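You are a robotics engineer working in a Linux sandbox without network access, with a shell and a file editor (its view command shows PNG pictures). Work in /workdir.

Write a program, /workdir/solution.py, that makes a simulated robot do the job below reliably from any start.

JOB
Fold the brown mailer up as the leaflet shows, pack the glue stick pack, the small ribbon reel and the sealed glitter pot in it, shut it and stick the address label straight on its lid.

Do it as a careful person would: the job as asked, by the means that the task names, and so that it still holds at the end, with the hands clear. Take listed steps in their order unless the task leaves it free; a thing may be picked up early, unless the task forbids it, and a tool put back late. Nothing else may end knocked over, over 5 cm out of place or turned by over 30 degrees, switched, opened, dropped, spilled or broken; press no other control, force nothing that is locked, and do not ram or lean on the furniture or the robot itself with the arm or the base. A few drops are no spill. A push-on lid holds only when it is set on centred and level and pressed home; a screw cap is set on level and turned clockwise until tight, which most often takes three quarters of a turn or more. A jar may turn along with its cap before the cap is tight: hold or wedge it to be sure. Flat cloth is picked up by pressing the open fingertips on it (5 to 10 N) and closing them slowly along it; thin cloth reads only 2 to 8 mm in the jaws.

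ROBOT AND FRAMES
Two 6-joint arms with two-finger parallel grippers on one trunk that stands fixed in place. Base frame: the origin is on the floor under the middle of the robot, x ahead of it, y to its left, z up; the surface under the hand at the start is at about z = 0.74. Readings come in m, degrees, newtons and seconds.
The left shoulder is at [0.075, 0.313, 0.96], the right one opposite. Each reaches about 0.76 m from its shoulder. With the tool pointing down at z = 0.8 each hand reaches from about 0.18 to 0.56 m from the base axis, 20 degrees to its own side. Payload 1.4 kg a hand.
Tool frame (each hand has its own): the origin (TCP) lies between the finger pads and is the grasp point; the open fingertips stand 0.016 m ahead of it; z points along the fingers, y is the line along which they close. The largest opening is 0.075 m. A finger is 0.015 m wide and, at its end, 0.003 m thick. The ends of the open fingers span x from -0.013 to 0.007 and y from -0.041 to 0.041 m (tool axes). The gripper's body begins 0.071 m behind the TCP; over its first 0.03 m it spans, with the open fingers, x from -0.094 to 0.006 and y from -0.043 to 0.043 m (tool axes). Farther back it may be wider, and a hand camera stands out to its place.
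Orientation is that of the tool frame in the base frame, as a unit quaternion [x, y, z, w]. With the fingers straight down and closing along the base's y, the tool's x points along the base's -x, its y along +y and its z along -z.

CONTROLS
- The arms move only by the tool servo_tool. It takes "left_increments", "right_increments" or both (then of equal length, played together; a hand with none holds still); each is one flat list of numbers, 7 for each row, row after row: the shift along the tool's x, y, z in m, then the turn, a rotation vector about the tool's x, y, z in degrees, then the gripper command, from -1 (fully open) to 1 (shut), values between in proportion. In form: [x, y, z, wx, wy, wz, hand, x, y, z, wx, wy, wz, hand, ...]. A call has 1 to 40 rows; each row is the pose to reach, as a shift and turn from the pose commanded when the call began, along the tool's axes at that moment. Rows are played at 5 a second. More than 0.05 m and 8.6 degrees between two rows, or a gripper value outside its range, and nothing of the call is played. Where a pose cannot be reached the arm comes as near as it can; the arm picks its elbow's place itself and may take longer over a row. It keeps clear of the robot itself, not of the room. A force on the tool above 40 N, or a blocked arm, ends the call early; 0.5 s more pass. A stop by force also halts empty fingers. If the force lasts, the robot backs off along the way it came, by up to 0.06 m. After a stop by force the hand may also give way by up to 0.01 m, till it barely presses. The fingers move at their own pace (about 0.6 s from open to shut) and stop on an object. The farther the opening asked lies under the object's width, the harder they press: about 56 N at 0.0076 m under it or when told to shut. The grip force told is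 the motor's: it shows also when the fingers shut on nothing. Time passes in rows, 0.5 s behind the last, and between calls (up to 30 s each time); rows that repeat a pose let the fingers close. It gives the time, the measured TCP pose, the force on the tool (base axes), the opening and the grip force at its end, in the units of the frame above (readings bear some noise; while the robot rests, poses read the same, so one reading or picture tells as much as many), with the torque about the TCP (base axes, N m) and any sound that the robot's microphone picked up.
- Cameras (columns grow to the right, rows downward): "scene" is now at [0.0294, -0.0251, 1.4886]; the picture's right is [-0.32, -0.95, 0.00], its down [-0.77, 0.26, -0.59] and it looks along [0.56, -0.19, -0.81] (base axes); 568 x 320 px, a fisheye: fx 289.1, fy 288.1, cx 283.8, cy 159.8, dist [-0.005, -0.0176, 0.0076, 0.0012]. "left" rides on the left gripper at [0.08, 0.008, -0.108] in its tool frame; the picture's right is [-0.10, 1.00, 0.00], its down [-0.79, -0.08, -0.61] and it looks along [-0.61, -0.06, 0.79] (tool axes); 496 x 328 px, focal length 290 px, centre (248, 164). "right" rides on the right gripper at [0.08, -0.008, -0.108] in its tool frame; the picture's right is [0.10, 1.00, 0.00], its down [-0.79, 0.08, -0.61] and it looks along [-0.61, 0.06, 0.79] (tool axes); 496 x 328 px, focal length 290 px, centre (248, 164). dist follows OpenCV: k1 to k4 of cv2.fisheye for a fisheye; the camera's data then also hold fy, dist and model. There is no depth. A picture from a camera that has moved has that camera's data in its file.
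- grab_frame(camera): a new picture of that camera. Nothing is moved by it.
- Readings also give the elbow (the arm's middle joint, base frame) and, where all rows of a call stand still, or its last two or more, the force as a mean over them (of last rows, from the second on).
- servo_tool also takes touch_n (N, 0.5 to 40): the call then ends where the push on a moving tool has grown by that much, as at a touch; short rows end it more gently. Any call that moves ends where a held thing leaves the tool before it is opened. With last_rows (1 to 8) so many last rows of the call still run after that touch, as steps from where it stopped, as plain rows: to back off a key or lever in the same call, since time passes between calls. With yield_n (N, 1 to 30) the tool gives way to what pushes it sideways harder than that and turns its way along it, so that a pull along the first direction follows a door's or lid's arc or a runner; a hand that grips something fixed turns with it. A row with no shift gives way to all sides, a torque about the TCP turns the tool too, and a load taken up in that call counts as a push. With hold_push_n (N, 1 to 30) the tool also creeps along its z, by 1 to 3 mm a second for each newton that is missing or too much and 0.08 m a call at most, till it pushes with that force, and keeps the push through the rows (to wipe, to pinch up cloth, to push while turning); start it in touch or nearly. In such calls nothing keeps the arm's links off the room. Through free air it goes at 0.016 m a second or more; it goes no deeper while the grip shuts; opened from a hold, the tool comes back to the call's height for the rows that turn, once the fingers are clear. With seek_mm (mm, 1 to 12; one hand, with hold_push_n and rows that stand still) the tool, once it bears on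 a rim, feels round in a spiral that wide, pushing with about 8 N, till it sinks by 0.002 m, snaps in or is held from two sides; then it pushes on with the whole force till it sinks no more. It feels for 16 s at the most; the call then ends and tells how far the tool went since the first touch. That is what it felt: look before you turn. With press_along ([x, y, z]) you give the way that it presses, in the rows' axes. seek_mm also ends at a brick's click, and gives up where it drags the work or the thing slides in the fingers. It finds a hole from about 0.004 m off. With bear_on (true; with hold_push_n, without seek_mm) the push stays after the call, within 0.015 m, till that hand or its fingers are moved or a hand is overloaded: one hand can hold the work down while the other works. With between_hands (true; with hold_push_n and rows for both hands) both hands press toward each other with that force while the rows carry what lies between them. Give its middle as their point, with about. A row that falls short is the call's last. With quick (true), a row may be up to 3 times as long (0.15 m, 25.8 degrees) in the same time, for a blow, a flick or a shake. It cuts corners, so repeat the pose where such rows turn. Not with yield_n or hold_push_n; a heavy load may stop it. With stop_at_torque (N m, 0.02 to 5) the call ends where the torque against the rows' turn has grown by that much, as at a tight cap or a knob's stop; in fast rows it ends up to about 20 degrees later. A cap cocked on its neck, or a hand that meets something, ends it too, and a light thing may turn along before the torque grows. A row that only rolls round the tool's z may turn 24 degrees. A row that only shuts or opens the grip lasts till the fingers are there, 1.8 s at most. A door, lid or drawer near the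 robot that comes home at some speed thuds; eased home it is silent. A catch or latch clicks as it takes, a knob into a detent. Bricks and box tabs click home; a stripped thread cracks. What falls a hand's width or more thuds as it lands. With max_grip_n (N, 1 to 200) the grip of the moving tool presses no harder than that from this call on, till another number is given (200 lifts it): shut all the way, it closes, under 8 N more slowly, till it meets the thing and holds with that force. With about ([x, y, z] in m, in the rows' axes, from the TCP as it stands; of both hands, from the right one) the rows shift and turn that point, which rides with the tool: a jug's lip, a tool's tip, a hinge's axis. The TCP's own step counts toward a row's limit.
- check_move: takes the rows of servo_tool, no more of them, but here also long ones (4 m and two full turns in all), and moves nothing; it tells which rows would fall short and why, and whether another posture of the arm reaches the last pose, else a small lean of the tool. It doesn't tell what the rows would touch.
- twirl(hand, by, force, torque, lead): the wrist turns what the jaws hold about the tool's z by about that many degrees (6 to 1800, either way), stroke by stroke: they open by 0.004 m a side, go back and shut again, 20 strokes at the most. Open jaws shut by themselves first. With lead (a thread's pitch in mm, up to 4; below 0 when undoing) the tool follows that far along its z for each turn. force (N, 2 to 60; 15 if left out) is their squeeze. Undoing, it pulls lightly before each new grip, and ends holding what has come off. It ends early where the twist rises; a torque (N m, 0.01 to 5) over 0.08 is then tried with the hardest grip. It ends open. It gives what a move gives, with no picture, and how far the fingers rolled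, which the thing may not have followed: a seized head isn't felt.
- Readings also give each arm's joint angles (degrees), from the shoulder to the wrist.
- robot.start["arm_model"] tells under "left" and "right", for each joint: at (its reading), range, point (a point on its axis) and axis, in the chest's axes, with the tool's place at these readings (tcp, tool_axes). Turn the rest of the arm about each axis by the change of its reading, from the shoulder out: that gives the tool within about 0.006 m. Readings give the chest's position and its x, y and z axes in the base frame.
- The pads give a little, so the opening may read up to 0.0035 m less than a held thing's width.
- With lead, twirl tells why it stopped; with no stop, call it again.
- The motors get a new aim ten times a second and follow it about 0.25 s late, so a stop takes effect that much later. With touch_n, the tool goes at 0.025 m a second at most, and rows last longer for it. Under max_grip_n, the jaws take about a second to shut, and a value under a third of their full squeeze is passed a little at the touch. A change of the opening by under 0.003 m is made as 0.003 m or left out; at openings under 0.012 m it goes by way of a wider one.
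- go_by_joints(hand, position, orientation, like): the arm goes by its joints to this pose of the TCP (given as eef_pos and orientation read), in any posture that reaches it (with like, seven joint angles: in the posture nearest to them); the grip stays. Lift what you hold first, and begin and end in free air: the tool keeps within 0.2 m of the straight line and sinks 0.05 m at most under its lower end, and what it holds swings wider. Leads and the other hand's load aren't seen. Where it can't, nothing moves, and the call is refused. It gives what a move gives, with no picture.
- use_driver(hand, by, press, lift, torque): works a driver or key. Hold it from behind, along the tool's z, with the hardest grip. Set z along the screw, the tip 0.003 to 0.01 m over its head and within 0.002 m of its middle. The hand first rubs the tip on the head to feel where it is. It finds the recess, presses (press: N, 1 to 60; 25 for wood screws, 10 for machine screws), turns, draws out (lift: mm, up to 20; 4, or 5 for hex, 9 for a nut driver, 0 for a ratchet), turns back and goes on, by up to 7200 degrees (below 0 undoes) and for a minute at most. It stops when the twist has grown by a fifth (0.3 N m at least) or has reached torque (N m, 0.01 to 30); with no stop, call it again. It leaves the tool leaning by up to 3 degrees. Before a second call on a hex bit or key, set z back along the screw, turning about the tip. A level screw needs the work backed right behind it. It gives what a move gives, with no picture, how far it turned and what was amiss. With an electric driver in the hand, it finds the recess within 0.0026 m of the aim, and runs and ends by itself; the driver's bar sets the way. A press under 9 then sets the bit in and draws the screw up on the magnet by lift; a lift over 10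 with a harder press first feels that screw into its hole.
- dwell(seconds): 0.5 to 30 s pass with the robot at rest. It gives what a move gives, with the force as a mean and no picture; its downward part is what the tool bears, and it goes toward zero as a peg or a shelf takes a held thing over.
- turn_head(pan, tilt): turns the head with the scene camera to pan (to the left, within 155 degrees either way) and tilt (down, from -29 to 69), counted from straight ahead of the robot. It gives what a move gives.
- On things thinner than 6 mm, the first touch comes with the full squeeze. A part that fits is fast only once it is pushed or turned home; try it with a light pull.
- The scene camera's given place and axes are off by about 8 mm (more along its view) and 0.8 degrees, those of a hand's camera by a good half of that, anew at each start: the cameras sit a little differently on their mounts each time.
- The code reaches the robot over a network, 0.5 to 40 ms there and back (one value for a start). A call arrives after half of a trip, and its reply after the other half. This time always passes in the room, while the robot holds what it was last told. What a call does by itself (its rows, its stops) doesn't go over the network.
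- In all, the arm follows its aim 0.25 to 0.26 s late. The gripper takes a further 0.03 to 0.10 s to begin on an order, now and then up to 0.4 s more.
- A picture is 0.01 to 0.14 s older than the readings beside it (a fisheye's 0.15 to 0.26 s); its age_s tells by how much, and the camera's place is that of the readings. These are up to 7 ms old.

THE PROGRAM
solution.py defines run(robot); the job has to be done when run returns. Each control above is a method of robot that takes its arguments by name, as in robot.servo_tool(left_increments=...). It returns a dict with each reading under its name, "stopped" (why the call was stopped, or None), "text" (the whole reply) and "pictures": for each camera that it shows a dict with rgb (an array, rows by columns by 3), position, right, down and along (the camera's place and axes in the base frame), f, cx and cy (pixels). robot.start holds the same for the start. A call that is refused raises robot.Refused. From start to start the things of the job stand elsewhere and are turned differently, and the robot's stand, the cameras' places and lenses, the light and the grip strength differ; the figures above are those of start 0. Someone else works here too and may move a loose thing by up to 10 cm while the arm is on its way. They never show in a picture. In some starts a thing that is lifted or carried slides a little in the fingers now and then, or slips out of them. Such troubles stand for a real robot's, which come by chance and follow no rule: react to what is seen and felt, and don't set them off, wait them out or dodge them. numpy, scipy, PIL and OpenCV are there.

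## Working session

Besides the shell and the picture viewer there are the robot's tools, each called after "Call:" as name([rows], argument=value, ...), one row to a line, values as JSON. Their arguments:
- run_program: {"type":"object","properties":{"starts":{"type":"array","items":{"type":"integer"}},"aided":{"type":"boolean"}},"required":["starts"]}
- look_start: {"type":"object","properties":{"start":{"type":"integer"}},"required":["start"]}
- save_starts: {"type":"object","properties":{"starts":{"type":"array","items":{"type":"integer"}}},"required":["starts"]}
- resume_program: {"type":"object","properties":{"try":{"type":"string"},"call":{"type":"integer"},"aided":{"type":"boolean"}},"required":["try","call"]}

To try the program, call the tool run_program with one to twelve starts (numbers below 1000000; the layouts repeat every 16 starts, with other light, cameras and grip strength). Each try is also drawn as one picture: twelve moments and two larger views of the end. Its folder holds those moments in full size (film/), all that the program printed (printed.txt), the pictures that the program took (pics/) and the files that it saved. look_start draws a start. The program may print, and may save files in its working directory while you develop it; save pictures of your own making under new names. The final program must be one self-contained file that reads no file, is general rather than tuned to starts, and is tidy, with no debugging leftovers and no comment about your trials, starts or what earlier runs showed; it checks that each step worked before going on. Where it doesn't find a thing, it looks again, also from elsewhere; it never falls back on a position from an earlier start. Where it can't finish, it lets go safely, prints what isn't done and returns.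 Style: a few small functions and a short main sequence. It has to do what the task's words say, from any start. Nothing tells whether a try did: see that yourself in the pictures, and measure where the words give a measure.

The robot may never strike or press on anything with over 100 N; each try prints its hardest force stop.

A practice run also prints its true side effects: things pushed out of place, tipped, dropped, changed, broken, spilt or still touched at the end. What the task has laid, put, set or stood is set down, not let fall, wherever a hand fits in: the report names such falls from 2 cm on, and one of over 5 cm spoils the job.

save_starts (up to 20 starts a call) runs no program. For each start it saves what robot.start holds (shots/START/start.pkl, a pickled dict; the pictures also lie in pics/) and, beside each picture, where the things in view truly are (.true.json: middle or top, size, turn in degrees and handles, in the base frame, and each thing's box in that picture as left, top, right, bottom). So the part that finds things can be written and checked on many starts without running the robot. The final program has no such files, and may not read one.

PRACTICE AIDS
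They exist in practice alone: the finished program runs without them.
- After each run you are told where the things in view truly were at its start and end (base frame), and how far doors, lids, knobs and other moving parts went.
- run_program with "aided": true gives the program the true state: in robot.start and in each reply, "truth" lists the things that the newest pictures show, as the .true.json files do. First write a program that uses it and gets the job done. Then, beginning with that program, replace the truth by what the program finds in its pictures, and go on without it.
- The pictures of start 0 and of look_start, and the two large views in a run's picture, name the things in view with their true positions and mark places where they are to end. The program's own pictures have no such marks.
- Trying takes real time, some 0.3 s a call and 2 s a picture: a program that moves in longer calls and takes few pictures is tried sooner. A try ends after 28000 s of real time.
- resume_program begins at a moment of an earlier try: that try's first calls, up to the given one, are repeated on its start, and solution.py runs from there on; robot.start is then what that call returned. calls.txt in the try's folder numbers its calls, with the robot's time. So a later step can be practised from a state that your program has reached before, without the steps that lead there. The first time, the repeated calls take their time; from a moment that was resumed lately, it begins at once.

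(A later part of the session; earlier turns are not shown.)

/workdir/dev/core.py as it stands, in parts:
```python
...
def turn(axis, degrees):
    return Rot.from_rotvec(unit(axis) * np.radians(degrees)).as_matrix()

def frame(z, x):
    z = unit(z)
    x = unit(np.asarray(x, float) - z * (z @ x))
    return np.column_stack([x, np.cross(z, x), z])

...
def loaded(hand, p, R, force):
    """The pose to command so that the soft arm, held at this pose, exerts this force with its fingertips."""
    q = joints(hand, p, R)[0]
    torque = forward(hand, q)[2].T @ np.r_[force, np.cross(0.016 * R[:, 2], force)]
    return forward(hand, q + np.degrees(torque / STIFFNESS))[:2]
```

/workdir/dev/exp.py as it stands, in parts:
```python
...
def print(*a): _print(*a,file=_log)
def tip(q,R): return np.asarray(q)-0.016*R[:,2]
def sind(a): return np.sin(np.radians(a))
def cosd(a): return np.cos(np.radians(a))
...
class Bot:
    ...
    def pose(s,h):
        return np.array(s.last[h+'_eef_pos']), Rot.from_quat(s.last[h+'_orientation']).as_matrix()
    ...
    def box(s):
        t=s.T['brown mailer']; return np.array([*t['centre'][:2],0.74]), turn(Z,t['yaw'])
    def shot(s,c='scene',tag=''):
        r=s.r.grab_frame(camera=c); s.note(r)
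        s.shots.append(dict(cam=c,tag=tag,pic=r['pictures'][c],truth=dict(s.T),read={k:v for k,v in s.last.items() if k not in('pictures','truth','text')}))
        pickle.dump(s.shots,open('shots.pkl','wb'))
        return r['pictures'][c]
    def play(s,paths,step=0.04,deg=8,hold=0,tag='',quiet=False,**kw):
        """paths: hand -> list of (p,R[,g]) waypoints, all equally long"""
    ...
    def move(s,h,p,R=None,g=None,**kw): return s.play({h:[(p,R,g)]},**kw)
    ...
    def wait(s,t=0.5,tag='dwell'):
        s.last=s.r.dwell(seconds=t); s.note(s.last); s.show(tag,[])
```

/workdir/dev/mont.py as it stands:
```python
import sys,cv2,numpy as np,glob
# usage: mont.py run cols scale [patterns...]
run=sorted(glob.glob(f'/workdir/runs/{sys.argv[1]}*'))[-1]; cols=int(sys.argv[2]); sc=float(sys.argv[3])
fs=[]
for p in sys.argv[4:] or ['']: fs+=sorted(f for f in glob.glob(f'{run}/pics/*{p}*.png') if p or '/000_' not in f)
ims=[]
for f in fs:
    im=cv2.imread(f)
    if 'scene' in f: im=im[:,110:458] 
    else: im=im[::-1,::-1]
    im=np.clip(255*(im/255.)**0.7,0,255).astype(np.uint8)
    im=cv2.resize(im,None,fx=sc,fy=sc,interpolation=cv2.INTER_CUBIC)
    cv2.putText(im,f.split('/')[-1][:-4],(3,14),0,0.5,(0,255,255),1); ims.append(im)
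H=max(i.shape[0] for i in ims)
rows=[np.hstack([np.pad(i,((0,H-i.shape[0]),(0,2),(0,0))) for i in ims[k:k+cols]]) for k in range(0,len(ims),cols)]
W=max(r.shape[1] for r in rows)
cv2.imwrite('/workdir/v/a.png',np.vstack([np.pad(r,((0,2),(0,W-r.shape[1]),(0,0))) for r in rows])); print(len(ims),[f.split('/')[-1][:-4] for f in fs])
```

```bash
cd /workdir; cat > dev/plot.py <<'EOF'
import numpy as np, cv2
def panel(series,title='',W=420,H=330,lines=False,xr=None,yr=None):
    """series: list of (x,y[,c])"""
    im=np.full((H,W,3),255,np.uint8)
    ax=np.concatenate([np.asarray(s[0],float) for s in series]); ay=np.concatenate([np.asarray(s[1],float) for s in series])
    x0,x1=xr or (ax.min(),ax.max()); y0,y1=yr or (ay.min(),ay.max()); x1+=1e-9; y1+=1e-9
    fx=lambda x:(45+(np.asarray(x,float)-x0)/(x1-x0)*(W-55)).astype(int); fy=lambda y:(H-20-(np.asarray(y,float)-y0)/(y1-y0)*(H-40)).astype(int)
    def ticks(a,b):
        s=10**np.floor(np.log10((b-a)/3)); s*=5 if (b-a)/s>18 else 2 if (b-a)/s>8 else 1
        return np.arange(np.ceil(a/s)*s,b,s)
    for t in ticks(x0,x1): cv2.line(im,(int(fx(t)),20),(int(fx(t)),H-20),(220,220,220)); cv2.putText(im,f'{t:.3g}',(int(fx(t))-12,H-5),0,0.38,(0,0,0))
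    for t in ticks(y0,y1): cv2.line(im,(45,int(fy(t))),(W-10,int(fy(t))),(220,220,220)); cv2.putText(im,f'{t:.3g}',(2,int(fy(t))+4),0,0.38,(0,0,0))
    cols=[(200,0,0),(0,0,220),(0,150,0),(0,140,255),(160,0,160),(120,120,0),(0,0,0)]
    for k,s in enumerate(series):
        X_,Y_=fx(s[0]),fy(s[1])
        if len(s)>2:
            c=np.asarray(s[2],float); c=cv2.applyColorMap((255*(c-c.min())/(np.ptp(c)+1e-9)).astype(np.uint8)[:,None],cv2.COLORMAP_JET)[:,0]
        else: c=np.tile(cols[k%7],(len(X_),1))
        for a,b,cc in zip(X_,Y_,c): cv2.circle(im,(int(a),int(b)),2,tuple(int(v) for v in cc),-1)
        if lines: cv2.polylines(im,[np.c_[X_,Y_].astype(np.int32)],False,cols[k%7])
    cv2.putText(im,title,(50,14),0,0.45,(0,0,0)); return im
def save(panels,cols=4,f='/workdir/v/a.png'):
    panels=list(panels)
    while len(panels)%cols: panels.append(np.full_like(panels[0],255))
    cv2.imwrite(f,np.vstack([np.hstack(panels[i:i+cols]) for i in range(0,len(panels),cols)]))
EOF
cat > dev/fit_trunk.py <<'EOF'
import pickle
exec(open('/workdir/dev/core.py').read()); exec(open('/workdir/dev/plot.py').read())
D,F=pickle.load(open('dev/trunkpts.pkl','rb'))
pts={'tcp':[0,0,0],'cam':[0.09,0,-0.12],'bodyback':[-0.09,0,-0.085],'wrist':[-0.044,0,-0.166]}
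a=[];b=[]
for k,(n,o) in enumerate(pts.items()):
    P=np.array([p+R@o for p,R in D])
    a.append(panel([(P[:,0],P[:,1],P[:,2])],n+' xy')); b.append(panel([(P[:,0],P[:,2],P[:,1])],n+' xz'))
save(a+b)
EOF
python3 dev/fit_trunk.py
```

```text
(no output)
```

View /workdir/v/a.png

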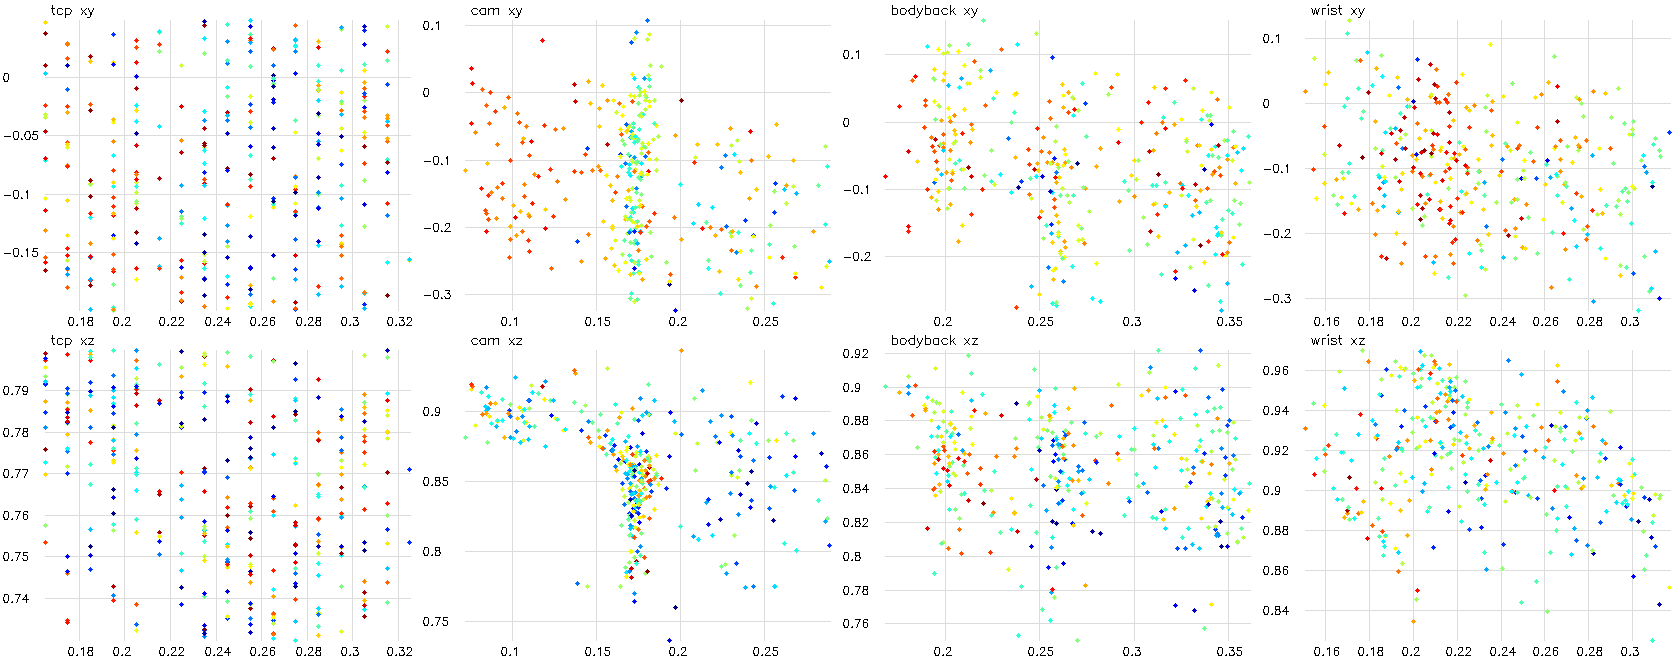

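```bash
cd /workdir; cat dev/e10.py; cut -c1-170 runs/013_start14/log.txt | tail -50
```

```text
def run(robot):
    b=Bot(robot)
    robot.turn_head(pan=0,tilt=62); b.shot()
    o,B=b.box(); U,V=B[:,0],B[:,1]
    P=lambda u,v,w: o+B@[u,v,w]
    RH=frame(-Z-0.7*U,-V)
    b.play({'right':[(tip(P(0.05,0.0,0.10),RH),RH,1)],'left':[(tip(P(-0.17,0,0.1),frame(-Z,-V)),frame(-Z,-V),-1)]},tag='a')
    b.move('right',tip(P(0.05,0.0,0.01),RH),quiet=True)
    b.move('right',*loaded('right',tip(P(0.05,0.0,0.003),RH),RH,-20*Z),tag='press',step=0.01)
    h='left'
    for tilt,N in ((10,4),(6,4),(14,4)):
        Rr=turn(V,-tilt)@frame(-Z,-V)
        f=-Rr[:,1] if Rr[:,1]@U>0 else Rr[:,1]
        at=lambda q: tip(q,Rr)-0.0375*f
        b.move(h,at(P(-0.208,0.025,0.03)),Rr,quiet=True)
        b.move(h,at(P(-0.208,0.025,0.01)),Rr,quiet=True)
        b.move(h,at(P(-0.208,0.025,-0.006)),tag='down',step=0.005)
        z=(b.pose(h)[0]+0.016*Rr[:,2]+0.0375*f)[2]-0.74; print('z',z)
        b.move(h,at(P(-0.208,0.025,z)),quiet=True)
        b.move(h,at(P(-0.192,0.025,z-0.001)),tag='slide',step=0.003)
        b.move(h,*loaded(h,at(P(-0.197,0.025,z)),Rr,N*U-1*Z),tag='push',step=0.01)
        for a in (10,20,30,40,50,60,75,90):
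            def e(a): return cosd(a)*U-sind(a)*Z
            q=P(-0.0885,0.025,z)-0.053*e(min(a*.4,15))-0.0065*e(a*.7)-0.049*e(a)
            d=e(a*0.7)
            b.move(h,*loaded(h,at(q),Rr,N*d+0.5*Z),tag=f'a{a}',step=0.01)
            if a==30: b.shot(h)
        b.shot(h)
        b.move(h,at(P(-0.22,0.025,0.09)),Rr,tag='off')
        if b.T['brown mailer left wall top']['now']>4: break
    b.shot(h)
    b.wait(10); b.wait(20)
[a] r: (49 1 102) e(-1 1 2) F(0 -2 1) l: (-171 -1 101) e(-1 -1 1) F(-1 -3 -0) | (380 -17 741) -87.0 t0 
[press] r: (54 -2 2) e(-36 26 55) F(2 -3 22) | (380 -17 741) -87.0 t0 
[down] l: (-170 26 6) e(1 1 6) F(-1 -3 4) | (380 -17 741) -87.0 t0 
z -0.0001687307107051117
[slide] l: (-159 26 7) e(-4 1 1) F(-1 -1 -0) | (380 -17 741) -87.0 t0 
[push] l: (-157 26 7) e(-15 -2 -3) F(-3 -0 3) | (380 -17 741) -87.0 t0 
[a10] l: (-157 26 16) e(-17 -3 -8) F(-3 -0 -0) | (380 -17 741) -87.0 t0 Linner=1 Louter=3 Ltop=2
[a20] l: (-156 26 28) e(-17 -2 -8) F(-2 1 -2) | (380 -17 741) -87.0 t0 Linner=4 Louter=7 Ltop=4
[a30] l: (-152 26 40) e(-17 -2 -6) F(-5 -2 -1) | (380 -17 741) -87.0 t0 Linner=7 Louter=10 Ltop=8
[a40] l: (-133 25 51) e(-3 -2 -5) F(-1 -0 -1) | (380 -17 741) -87.0 t0 
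[a50] l: (-128 25 57) e(-3 -2 -4) F(-2 -3 0) | (380 -17 741) -87.0 t0 
[a60] l: (-121 25 64) e(-2 -1 -2) F(-2 -3 1) | (380 -17 741) -87.0 t0 
[a75] l: (-110 26 70) e(-0 0 2) F(-1 -1 -1) | (380 -17 741) -87.0 t0 
[a90] l: (-101 24 70) e(-1 -1 1) F(-1 -1 -1) | (380 -17 741) -87.0 t0 
[off] l: (-181 27 95) e(2 2 -2) F(1 1 0) | (380 -17 741) -87.0 t0 
[down] l: (-170 27 3) e(1 2 5) F(0 1 4) | (380 -17 741) -87.0 t0 
z -0.0006321676984293312
[slide] l: (-158 26 4) e(-4 1 2) F(-2 -1 1) | (380 -17 741) -87.0 t0 
[push] l: (-157 26 4) e(-16 -3 -2) F(-3 1 1) | (380 -17 741) -87.0 t0 
[a10] l: (-157 26 13) e(-18 -3 -8) F(-3 -0 -2) | (380 -17 741) -87.0 t0 Linner=1 Louter=3 Ltop=2
[a20] l: (-155 26 24) e(-18 -3 -8) F(-3 1 -1) | (380 -17 741) -87.0 t0 Linner=4 Louter=6 Ltop=4
[a30] l: (-141 25 38) e(-8 -4 -5) F(0 -0 -1) | (380 -17 741) -87.0 t0 
[a40] l: (-132 28 47) e(-4 0 -5) F(-0 0 -1) | (380 -17 741) -87.0 t0 
[a50] l: (-126 27 54) e(-2 -1 -4) F(-3 -2 0) | (380 -17 741) -87.0 t0 
[a60] l: (-118 27 61) e(-1 1 -1) F(-0 1 0) | (380 -17 741) -87.0 t0 
[a75] l: (-108 27 67) e(1 1 1) F(-3 -4 0) | (380 -17 741) -87.0 t0 
[a90] l: (-98 26 67) e(-0 1 1) F(-1 -2 -1) | (380 -17 741) -87.0 t0 
[off] l: (-181 25 92) e(2 -0 -2) F(0 2 -2) | (380 -17 741) -87.0 t0 
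[down] l: (-170 28 10) e(1 3 7) F(-0 1 5) | (380 -17 741) -87.0 t0 
z 0.0005031972945965801
[slide] l: (-159 26 10) e(-4 1 2) F(-1 -1 0) | (380 -17 741) -87.0 t0 
[push] l: (-158 26 10) e(-15 -1 -3) F(-3 -1 1) | (380 -17 741) -87.0 t0 
[a10] l: (-158 26 20) e(-16 -2 -8) F(-2 -1 -1) | (380 -17 741) -87.0 t0 Linner=1 Louter=3 Ltop=2
[a20] l: (-156 26 32) e(-16 -2 -7) F(-5 -3 -1) | (380 -17 741) -87.0 t0 Linner=4 Louter=7 Ltop=5
[a30] l: (-146 25 45) e(-10 -2 -5) F(-1 1 -1) | (380 -17 741) -87.0 t0 
[a40] l: (-133 27 57) e(-2 -0 -3) F(0 0 -0) | (380 -17 741) -87.0 t0 
[a50] l: (-128 25 62) e(-1 -1 -3) F(-1 -1 -1) | (380 -17 741) -87.0 t0 
[a60] l: (-122 25 65) e(-2 -1 -4) F(0 -0 -2) | (380 -17 741) -87.0 t0 
[a75] l: (-111 26 73) e(0 1 0) F(-1 -1 -1) | (380 -17 741) -87.0 t0 
[a90] l: (-100 25 74) e(1 1 2) F(1 4 -1) | (380 -17 741) -87.0 t0 
[off] l: (-183 26 99) e(0 1 -0) F(0 3 0) | (380 -17 741) -87.0 t0 
[dwell] | (380 -17 741) -87.0 t0 
[dwell] | (380 -17 741) -87.0 t0 
```

```bash
cd /workdir; ls runs/01[0-3]*/pics/*.png | grep -v 000_ | sed 's/runs.//' | tr '\n' ' '; python3 dev/mont.py 004 2 1.6 004_left 007_right 010_right 013_right
```

```text
010_start14/pics/002_scene.png 010_start14/pics/015_right.png 010_start14/pics/019_right.png 010_start14/pics/031_right.png 010_start14/pics/036_right.png 010_start14/pics/040_right.png 011_start14/pics/002_scene.png 011_start14/pics/035_right.png 011_start14/pics/059_right.png 012_start14/pics/002_scene.png 012_start14/pics/014_left.png 012_start14/pics/023_left.png 012_start14/pics/032_left.png 012_start14/pics/041_left.png 012_start14/pics/050_left.png 012_start14/pics/060_left.png 012_start14/pics/062_left.png 012_start14/pics/068_left.png 012_start14/pics/072_left.png 012_start14/pics/077_left.png 012_start14/pics/080_left.png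 012_start14/pics/084_left.png 013_start14/pics/002_scene.png 013_start14/pics/017_left.png 013_start14/pics/024_left.png 013_start14/pics/037_left.png 013_start14/pics/044_left.png 013_start14/pics/056_left.png 013_start14/pics/063_left.png 013_start14/pics/065_left.png 4 ['004_left', '007_right', '010_right', '013_right']
```

View /workdir/v/a.png

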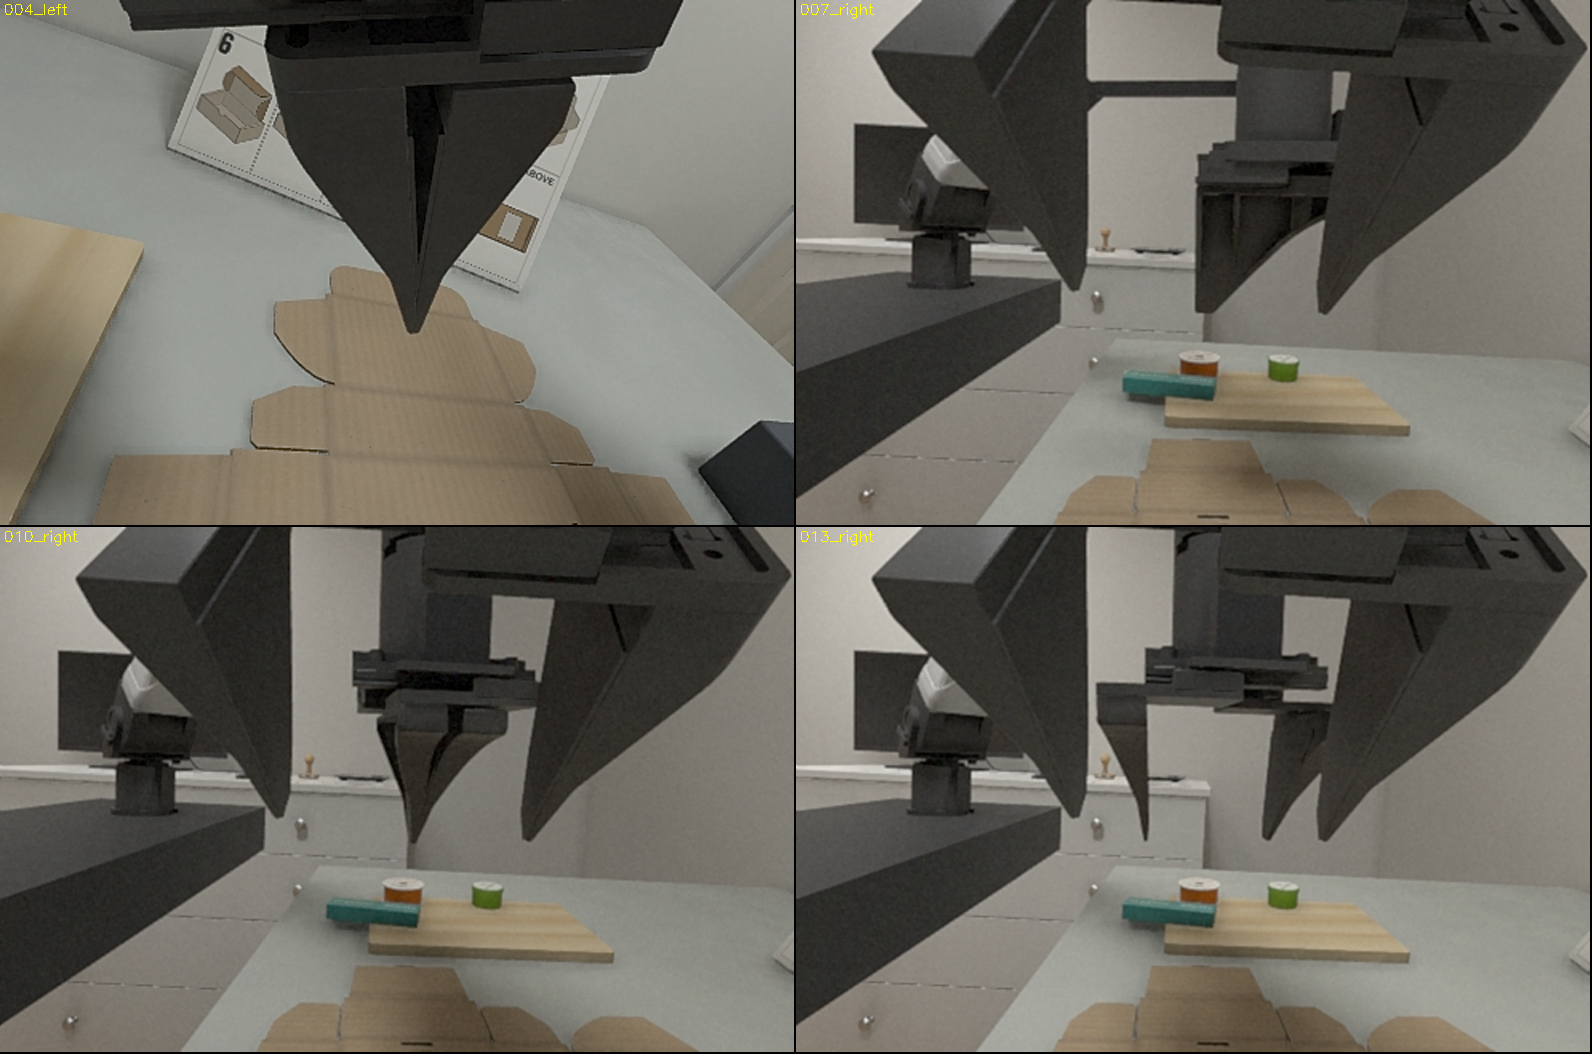

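```bash
cd /workdir; cat > dev/e12.py <<'EOF'
def run(robot):
    b=Bot(robot)
    robot.turn_head(pan=0,tilt=62); b.shot()
    o,B=b.box(); U,V=B[:,0],B[:,1]
    P=lambda u,v,w: o+B@[u,v,w]
    RH=frame(-Z-0.7*U,-V)
    b.play({'right':[(tip(P(0.05,0.0,0.10),RH),RH,1)],'left':[(tip(P(-0.2,0,0.1),frame(-Z,U)),frame(-Z,U),0)]},tag='a')
    b.move('right',tip(P(0.05,0.0,0.01),RH),quiet=True)
    b.move('right',*loaded('right',tip(P(0.05,0.0,0.003),RH),RH,-20*Z),tag='press',step=0.01)
    h='left'
    for tilt,N in ((8,3),(3,3),(15,3),(8,6)):
        Rr=turn(V,tilt)@frame(-Z,U)
        at=lambda q: tip(q,Rr)-0.005*Rr[:,0]
        b.move(h,at(P(-0.21,0,0.03)),Rr,0,quiet=True,max_grip_n=200)
        b.move(h,at(P(-0.21,0,0.01)),Rr,quiet=True)
        b.move(h,at(P(-0.21,0,-0.006)),tag='down',step=0.005)
        z=(b.pose(h)[0]+0.016*Rr[:,2]+0.005*Rr[:,0])[2]-0.74; print('z',z)
        b.move(h,at(P(-0.21,0,z)),quiet=True)
        b.move(h,at(P(-0.192,0,z-0.001)),tag='slide',step=0.003)
        b.move(h,*loaded(h,at(P(-0.197,0,z)),Rr,N*U-1*Z),tag='push',step=0.01)
        b.shot(h)
        b.move(h,None,None,1,tag='close',hold=3,max_grip_n=30)
        w=b.last[h+'_grip_width']; print('width',w,b.last[h+'_finger_force']); b.shot(h)
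        if w>0.008:
            b.move(h,at(P(-0.197,0,z+0.01)),Rr,tag='up',step=0.005)
            for a in (15,30,45,60,75,90,105):
                def e(a): return cosd(a)*U-sind(a)*Z
                q=P(-0.0885,0.0,z)-0.053*e(a*.5)-0.0065*e(a*.8)-0.049*e(a)
                Rr=turn(V,tilt)@turn(V,-a*0.5)@frame(-Z,U)
                b.move(h,at(q),Rr,tag=f'a{a}',step=0.01); print('width',b.last[h+'_grip_width'])
                if a in(30,75): b.shot(h)
                if b.last[h+'_grip_width']<0.008: break
        b.move(h,None,None,0,tag='open',hold=2)
        b.move(h,at(P(-0.22,0.0,0.11)),Rr,tag='off')
        if b.T['brown mailer left wall top']['now']>4: break
    b.shot(h)
    b.wait(10); b.wait(20)
EOF
./mk.sh dev/e12.py; cat mk.sh
```

```text
#!/bin/bash
cd /workdir; cat dev/core.py dev/exp.py "$@" > solution.py
```

Call:
run_program(starts=[14], aided=true)

```text
start 14: the program ran to its end; ended at 87 s after 52 calls; force stops 0; side effects: order box is still touched; picture: runs/015_start14/film.png
truly, at the start (base frame, m): brown mailer middle [0.38, -0.017, 0.741], turned -87.0 degrees; glue stick pack middle [0.333, 0.278, 0.761], turned 171.0 degrees; brown mailer inside top [0.384, -0.017, 0.743], turned -87.0 degrees; small ribbon reel middle [0.367, 0.35, 0.764], turned -15.0 degrees; sealed glitter pot middle [0.476, 0.353, 0.765], turned -123.0 degrees; address label middle [0.352, -0.329, 0.815], turned -85.0 degrees; brown mailer right front ear middle [0.31, -0.128, 0.741], turned to -0.0 degrees (shut 90.0, open 0.0); brown mailer front wall middle [0.302, -0.022, 0.741], turned to 0.0 degrees (shut 90.0, open 0.0); brown mailer right outer wall middle [0.387, -0.132, 0.741], turned to -0.0 degrees (shut 90.0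, open 0.0); brown mailer right wall top middle [0.388, -0.162, 0.741], turned to -0.0 degrees (shut 90.0, open 0.0); brown mailer right inner wall middle [0.39, -0.191, 0.741], turned to -0.0 degrees (shut 90.0, open 0.0); brown mailer right back ear middle [0.463, -0.12, 0.741], turned to 0.0 degrees (shut 90.0, open 0.0); brown mailer back wall middle [0.458, -0.012, 0.741], turned to -0.0 degrees (shut 90.0, open 0.0); brown mailer left front ear middle [0.297, 0.086, 0.741], turned to -0.0 degrees (shut 90.0, open 0.0); brown mailer left outer wall middle [0.373, 0.098, 0.741], turned to -0.0 degrees (shut 90.0, open 0.0); brown mailer left inner wall middle [0.37, 0.157, 0.741], turned to -0.0 degrees (shut 90.0, open 0.0)
truly, at the end (base frame, m): brown mailer middle [0.382, -0.042, 0.741], turned -86.0 degrees; glue stick pack middle [0.333, 0.278, 0.761], turned 171.0 degrees; brown mailer inside top [0.386, -0.042, 0.743], turned -86.0 degrees; small ribbon reel middle [0.367, 0.35, 0.764], turned -15.0 degrees; sealed glitter pot middle [0.476, 0.353, 0.765], turned -123.0 degrees; address label middle [0.352, -0.329, 0.815], turned -85.0 degrees; brown mailer right outer wall middle [0.39, -0.157, 0.742], turned to 0.1 degrees (shut 90.0, open 0.0); brown mailer front wall middle [0.305, -0.047, 0.742], turned to 0.2 degrees (shut 90.0, open 0.0); brown mailer back wall middle [0.46, -0.037, 0.742], turned to 0.0 degrees (shut 90.0, open 0.0); brown mailer right front ear middle [0.313, -0.154, 0.742], turned to 0.2 degrees (shut 90.0, open 0.0); brown mailer right back ear middle [0.466, -0.144, 0.742], turned to 0.1 degrees (shut 90.0, open 0.0); brown mailer right wall top middle [0.392, -0.187, 0.742], turned to -0.0 degrees (shut 90.0, open 0.0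); brown mailer right inner wall middle [0.394, -0.216, 0.742], turned to -0.0 degrees (shut 90.0, open 0.0); brown mailer left inner wall middle [0.371, 0.131, 0.742], turned to -0.0 degrees (shut 90.0, open 0.0); brown mailer left outer wall middle [0.375, 0.072, 0.741], turned to 0.0 degrees (shut 90.0, open 0.0); brown mailer left wall top middle [0.373, 0.102, 0.742], turned to -0.0 degrees (shut 90.0, open 0.0)
truly, parts that move: brown mailer right front ear turns from 90 (shut) to 0 (open) degrees: -0 at the start, -0 to 0.2 on the way, 0.2 at the end; brown mailer front wall turns from 90 (shut) to 0 (open) degrees: 0 at the start, 0 to 0.2 on the way, 0.2 at the end; brown mailer right outer wall turns from 90 (shut) to 0 (open) degrees: -0 at the start, -0 to 0.1 on the way, 0.1 at the end; brown mailer right wall top turns from 90 (shut) to 0 (open) degrees: -0 at the start, -0 to -0 on the way, -0 at the end; brown mailer right inner wall turns from 90 (shut) to 0 (open) degrees: -0 at the start, -0 to -0 on the way, -0 at the end; brown mailer right back ear turns from 90 (shut) to 0 (open) degrees: 0 at the start, 0 to 0.1 on the way, 0.1 at the end; brown mailer back wall turns from 90 (shut) to 0 (open) degrees: -0 at the start, -0 to 0.1 on the way, 0 at the end; brown mailer left front ear turns from 90 (shut) to 0 (open) degrees: -0 at the start, -0 to -0 on the way, 0 at the end
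```

```bash
cd /workdir; cut -c1-190 runs/015*/log.txt
```

```text
[a] r: (50 0 101) e(-0 0 1) F(-1 3 0) l: (-201 1 103) e(-1 1 3) F(-0 -1 0) | (380 -17 741) -87.0 t0 
[press] r: (55 -2 2) e(-34 26 55) F(2 -2 22) | (380 -17 741) -87.0 t0 
[down] l: (-213 1 0) e(2 1 6) F(-1 -2 4) | (380 -17 741) -87.0 t0 
z -0.00034015460466541025
[slide] l: (-204 0 1) e(-7 0 2) F(-2 -1 0) | (380 -17 741) -87.0 t0 
[push] l: (-203 0 1) e(-15 -2 -1) F(-3 -1 1) | (380 -17 741) -87.0 t0 
   >> stopped in row 1 (left hand): the held thing left the tool; the commanded pose is now the measured one
[close] l: (-209 6 1) e(0 0 0) F(-1 0 -1) | (379 -17 742) -86.0 t0 
width 0.0 0.1
[open] l: (-206 5 1) e(2 -0 0) F(-0 0 1) | (379 -17 742) -86.0 t0 
[off] l: (-222 4 106) e(3 -1 -5) F(0 -1 -2) | (379 -17 742) -86.0 t0 
[down] l: (-210 7 1) e(5 2 6) F(-1 -0 6) | (379 -17 741) -86.0 t0 
z 0.00046024766271213213
[slide] l: (-204 6 1) e(-5 1 1) F(-3 -0 3) | (379 -19 741) -86.0 t0 
[push] l: (-204 6 2) e(-11 -0 -1) F(-1 1 -0) | (379 -21 741) -86.0 t0 
[close] l: (-206 6 2) e(-5 -0 -1) F(-1 1 0) | (380 -29 741) -86.0 t0 
width 0.0 0.1
[open] l: (-203 -4 3) e(-2 0 0) F(-2 -0 0) | (383 -30 741) -88.0 t0 
[off] l: (-234 -8 107) e(3 -1 -3) F(1 0 -1) | (383 -30 741) -88.0 t0 
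[down] l: (-223 -4 1) e(5 3 6) F(-1 -1 6) | (383 -30 741) -88.0 t0 
z -0.0003489084461377745
[slide] l: (-207 -5 1) e(2 1 2) F(0 -2 0) | (383 -30 741) -88.0 t0 
[push] l: (-205 -4 1) e(-4 -2 -0) F(-1 0 -0) | (383 -31 741) -88.0 t0 
[close] l: (-207 7 2) e(-3 -0 0) F(-1 0 -1) | (381 -34 741) -86.0 t0 
width 0.0 44.3
[open] l: (-205 14 2) e(-1 2 1) F(-1 -1 -1) | (380 -35 741) -85.0 t0 
[off] l: (-239 9 107) e(3 -0 -4) F(0 0 -0) | (380 -35 741) -85.0 t0 
[down] l: (-226 11 1) e(6 1 6) F(-1 2 4) | (380 -35 741) -85.0 t0 
z 5.9845395334656715e-05
[slide] l: (-212 9 1) e(3 0 1) F(0 -1 1) | (380 -35 741) -85.0 t0 
[push] l: (-204 9 3) e(-11 -5 -3) F(-1 0 0) | (380 -37 741) -85.0 t0 
[close] l: (-196 9 6) e(1 -1 -0) F(0 -0 0) | (382 -42 741) -86.0 t0 
width 0.0 31.3
[open] l: (-195 9 6) e(2 -1 -0) F(-1 -0 1) | (382 -42 741) -86.0 t0 
[off] l: (-248 3 107) e(2 -1 -4) F(1 0 -0) | (382 -42 741) -86.0 t0 
[dwell] | (382 -42 741) -86.0 t0 
[dwell] | (382 -42 741) -86.0 t0 
```

```bash
cd /workdir; python3 - <<'EOF'
import cv2,glob,numpy as np
fs=sorted(glob.glob('runs/015*/pics/0[0-9][0-9]_left.png'))[1:5]; print(fs)
ims=[]
for f in fs:
    im=cv2.imread(f)[::-1,::-1][150:290,150:350]; im=np.clip(255*(im/255.)**0.6,0,255).astype(np.uint8)
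    ims.append(cv2.resize(im,None,fx=3.5,fy=3.5,interpolation=cv2.INTER_CUBIC))
cv2.imwrite('v/a.png',np.vstack([np.hstack(ims[:2]),np.hstack(ims[2:])]))
EOF
```

```text
['runs/015_start14/pics/014_left.png', 'runs/015_start14/pics/016_left.png', 'runs/015_start14/pics/027_left.png', 'runs/015_start14/pics/029_left.png']
```

View /workdir/v/a.png

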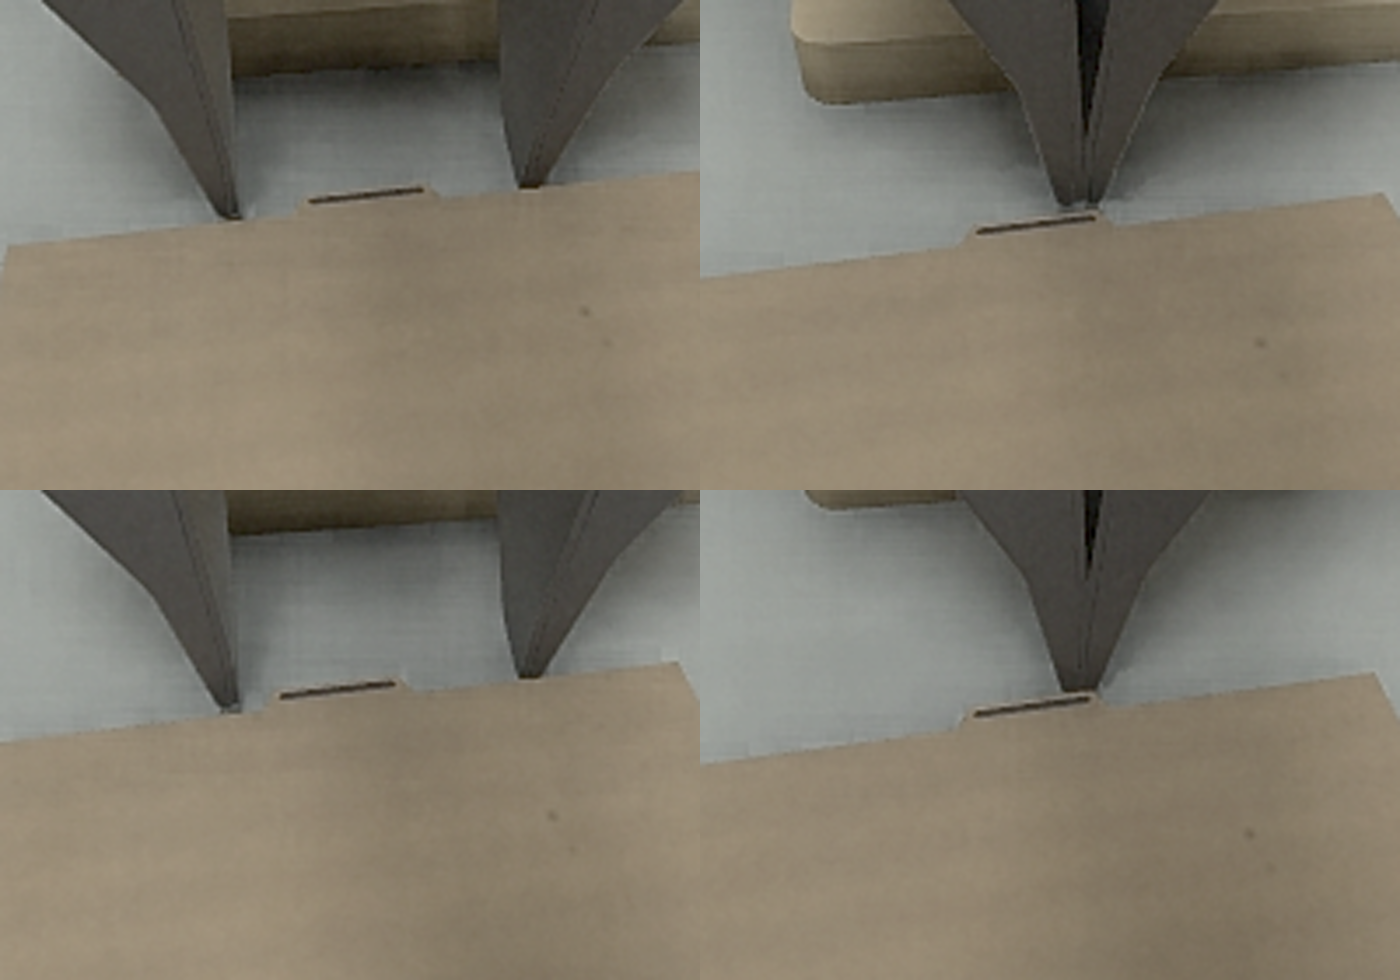

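```bash
cd /workdir
cat > dev/e13.py <<'EOF'
def run(robot):
    b=Bot(robot)
    robot.turn_head(pan=0,tilt=62); b.shot()
    o,B=b.box(); U,V=B[:,0],B[:,1]
    P=lambda u,v,w: o+B@[u,v,w]
    RH=frame(-Z-0.7*U,-V)
    b.play({'right':[(tip(P(0.03,0.0,0.10),RH),RH,1)],'left':[(tip(P(-0.17,0,0.1),frame(-Z,-V)),frame(-Z,-V),-1)]},tag='a')
    b.move('right',tip(P(0.03,0.0,0.01),RH),quiet=True)
    b.move('right',*loaded('right',tip(P(0.03,0.0,0.003),RH),RH,-28*Z),tag='press',step=0.01)
    h='left'
    for tilt,N in ((6,8),(6,12),(0,10),(12,10)):
        o,B=b.box(); U,V=B[:,0],B[:,1]
        Rr=turn(V,-tilt)@frame(-Z,-V)
        f=-Rr[:,1] if Rr[:,1]@U>0 else Rr[:,1]
        at=lambda q: tip(q,Rr)-0.0375*f
        b.move(h,at(P(-0.208,0.025,0.03)),Rr,quiet=True)
        b.move(h,at(P(-0.208,0.025,0.01)),Rr,quiet=True)
        b.move(h,at(P(-0.208,0.025,-0.006)),quiet=True,step=0.005)
        z=(b.pose(h)[0]+0.016*Rr[:,2]+0.0375*f)[2]-0.74; print('z',z)
        b.move(h,at(P(-0.208,0.025,z)),quiet=True)
        b.move(h,at(P(-0.192,0.025,z-0.001)),quiet=True,step=0.003)
        b.move(h,*loaded(h,at(P(-0.197,0.025,z)),Rr,N*U-1*Z),tag='push',step=0.01)
        for a in (10,20,30,40,50,60,75,90):
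            def e(a): return cosd(a)*U-sind(a)*Z
            q=P(-0.1415,0.025,z)-0.0065*e(a*.5)-0.049*e(a)
            d=e(a*0.8)
            b.move(h,*loaded(h,at(q),Rr,N*d+0.5*Z),tag=f'a{a}',step=0.01)
            if a>10 and b.T['brown mailer left inner wall']['now']<1: break
        b.move(h,at(P(-0.22,0.025,0.09)),Rr,tag='off')
        if b.T['brown mailer left wall top']['now']>4: break
    b.shot(h)
    b.wait(10); b.wait(20)
EOF
./mk.sh dev/e13.py
```

```text
(no output)
```

Call:
run_program(starts=[14], aided=true)

```text
start 14: the program ran to its end; ended at 66 s after 37 calls; force stops 0; side effects: order box is still touched; picture: runs/016_start14/film.png
truly, at the start (base frame, m): brown mailer middle [0.38, -0.017, 0.741], turned -87.0 degrees; glue stick pack middle [0.333, 0.278, 0.761], turned 171.0 degrees; brown mailer inside top [0.384, -0.017, 0.743], turned -87.0 degrees; small ribbon reel middle [0.367, 0.35, 0.764], turned -15.0 degrees; sealed glitter pot middle [0.476, 0.353, 0.765], turned -123.0 degrees; address label middle [0.352, -0.329, 0.815], turned -85.0 degrees; brown mailer right front ear middle [0.31, -0.128, 0.741], turned to -0.0 degrees (shut 90.0, open 0.0); brown mailer front wall middle [0.302, -0.022, 0.741], turned to 0.0 degrees (shut 90.0, open 0.0); brown mailer right outer wall middle [0.387, -0.132, 0.741], turned to -0.0 degrees (shut 90.0, open 0.0); brown mailer right wall top middle [0.388, -0.162, 0.741], turned to -0.0 degrees (shut 90.0, open 0.0); brown mailer right inner wall middle [0.39, -0.191, 0.741], turned to -0.0 degrees (shut 90.0, open 0.0); brown mailer right back ear middle [0.463, -0.12, 0.741], turned to 0.0 degrees (shut 90.0, open 0.0); brown mailer back wall middle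 [0.458, -0.012, 0.741], turned to -0.0 degrees (shut 90.0, open 0.0); brown mailer left front ear middle [0.297, 0.086, 0.741], turned to -0.0 degrees (shut 90.0, open 0.0); brown mailer left outer wall middle [0.373, 0.098, 0.741], turned to -0.0 degrees (shut 90.0, open 0.0); brown mailer left inner wall middle [0.37, 0.157, 0.741], turned to -0.0 degrees (shut 90.0, open 0.0)
truly, at the end (base frame, m): brown mailer middle [0.38, -0.017, 0.741], turned -87.0 degrees; glue stick pack middle [0.333, 0.278, 0.761], turned 171.0 degrees; brown mailer inside top [0.384, -0.017, 0.743], turned -87.0 degrees; small ribbon reel middle [0.367, 0.35, 0.764], turned -15.0 degrees; sealed glitter pot middle [0.476, 0.353, 0.765], turned -123.0 degrees; address label middle [0.352, -0.329, 0.815], turned -85.0 degrees; brown mailer right outer wall middle [0.387, -0.132, 0.742], turned to 0.1 degrees (shut 90.0, open 0.0); brown mailer front wall middle [0.302, -0.022, 0.742], turned to 0.0 degrees (shut 90.0, open 0.0); brown mailer back wall middle [0.458, -0.013, 0.741], turned to 0.0 degrees (shut 90.0, open 0.0); brown mailer left inner wall middle [0.37, 0.155, 0.751], turned to 12.9 degrees (shut 90.0, open 0.0); brown mailer right front ear middle [0.31, -0.129, 0.742], turned to 0.0 degrees (shut 90.0, open 0.0); brown mailer right wall top middle [0.388, -0.162, 0.742], turned to -0.0 degrees (shut 90.0, open 0.0); brown mailer right back ear middle [0.463, -0.12, 0.742], turned to 0.0 degrees (shut 90.0, open 0.0); brown mailer left wall top middle [0.372, 0.127, 0.742], turned to 7.7 degrees (shut 90.0, open 0.0); brown mailer left outer wall middle [0.373, 0.098, 0.741], turned to 0.0 degrees (shut 90.0, open 0.0); brown mailer right inner wall middle [0.39, -0.191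, 0.742], turned to -0.0 degrees (shut 90.0, open 0.0)
truly, parts that move: brown mailer right front ear turns from 90 (shut) to 0 (open) degrees: -0 at the start, -0 to -0 on the way, 0 at the end; brown mailer front wall turns from 90 (shut) to 0 (open) degrees: 0 at the start, 0 to 0 on the way, 0 at the end; brown mailer right outer wall turns from 90 (shut) to 0 (open) degrees: -0 at the start, -0 to 0.1 on the way, 0.1 at the end; brown mailer right wall top turns from 90 (shut) to 0 (open) degrees: -0 at the start, -0 to -0 on the way, -0 at the end; brown mailer right inner wall turns from 90 (shut) to 0 (open) degrees: -0 at the start, -0 to -0 on the way, -0 at the end; brown mailer right back ear turns from 90 (shut) to 0 (open) degrees: 0 at the start, 0 to 0 on the way, 0 at the end; brown mailer back wall turns from 90 (shut) to 0 (open) degrees: -0 at the start, -0 to -0 on the way, 0 at the end; brown mailer left front ear turns from 90 (shut) to 0 (open) degrees: -0 at the start, -0 to -0 on the way, -0 at the end
```

```bash
cd /workdir; cut -c1-190 runs/016*/log.txt
```

```text
[a] r: (29 1 102) e(-1 1 2) F(-0 -1 1) l: (-172 -1 100) e(-2 -1 0) F(-1 -2 -0) | (380 -17 741) -87.0 t0 
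[press] r: (35 -7 -1) e(-56 38 75) F(-0 -1 29) | (380 -17 741) -87.0 t0 
z -0.0008321676984293092
[push] l: (-156 27 3) e(-35 -6 -7) F(-7 -1 2) | (380 -17 741) -87.0 t0 
[a10] l: (-156 27 8) e(-36 -6 -12) F(-6 -0 -1) | (380 -17 741) -87.0 t0 Louter=2
[a20] l: (-155 27 16) e(-36 -5 -11) F(-6 -0 -1) | (380 -17 741) -87.0 t0 Linner=3 Louter=3 Ltop=3
[a30] l: (-154 27 22) e(-35 -4 -10) F(-7 0 -1) | (380 -17 741) -87.0 t0 Linner=6 Louter=3 Ltop=6
[a40] l: (-152 26 27) e(-35 -3 -9) F(-6 1 0) | (380 -17 741) -87.0 t0 Linner=10 Louter=3 Ltop=10
[a50] l: (-149 26 33) e(-34 -2 -7) F(-7 0 1) | (380 -17 741) -87.0 t0 Linner=13 Louter=4 Ltop=13
[a60] l: (-147 26 36) e(-34 -1 -6) F(-7 -0 2) | (380 -17 741) -87.0 t0 Linner=15 Louter=4 Ltop=16
[a75] l: (-114 22 45) e(-6 -3 1) F(-1 -1 1) | (380 -17 741) -87.0 t0 Linner=-1 Ltop=4
[off] l: (-182 26 91) e(1 1 -3) F(1 0 -0) | (380 -17 741) -87.0 t0 Linner=-1 Ltop=4
z -0.0008321676984293092
[push] l: (-154 26 4) e(-53 -9 -13) F(-11 -0 0) | (380 -17 741) -87.0 t0 Linner=-1 Ltop=4
[a10] l: (-154 27 10) e(-53 -8 -16) F(-9 0 0) | (380 -17 741) -87.0 t0 Linner=2 Ltop=7
[a20] l: (-153 27 18) e(-51 -7 -12) F(-9 -4 2) | (380 -17 741) -87.0 t0 Linner=7 Ltop=12
[a30] l: (-151 27 23) e(-49 -6 -11) F(-8 1 2) | (380 -17 741) -87.0 t0 Linner=9 Ltop=15
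[a40] l: (-148 26 28) e(-46 -4 -8) F(-9 2 2) | (380 -17 741) -87.0 t0 Linner=13 Ltop=19
[a50] l: (-146 26 31) e(-44 -3 -7) F(-9 -1 3) | (380 -17 741) -87.0 t0 Linner=15 Ltop=21
[a60] l: (-142 26 36) e(-40 -1 -3) F(-8 0 3) | (380 -17 741) -87.0 t0 Linner=21 Ltop=23
[a75] l: (-134 26 42) e(-33 1 4) F(-7 -1 5) | (380 -17 741) -87.0 t0 Linner=32 Ltop=24
[a90] l: (-133 26 41) e(-31 4 8) F(-5 3 4) | (380 -17 741) -87.0 t0 Linner=35 Ltop=24
[off] l: (-182 28 92) e(1 3 -2) F(1 2 -1) | (380 -17 741) -87.0 t0 Linner=13 Ltop=8
[dwell] | (380 -17 741) -87.0 t0 Linner=13 Ltop=8
[dwell] | (380 -17 741) -87.0 t0 Linner=13 Ltop=8
```

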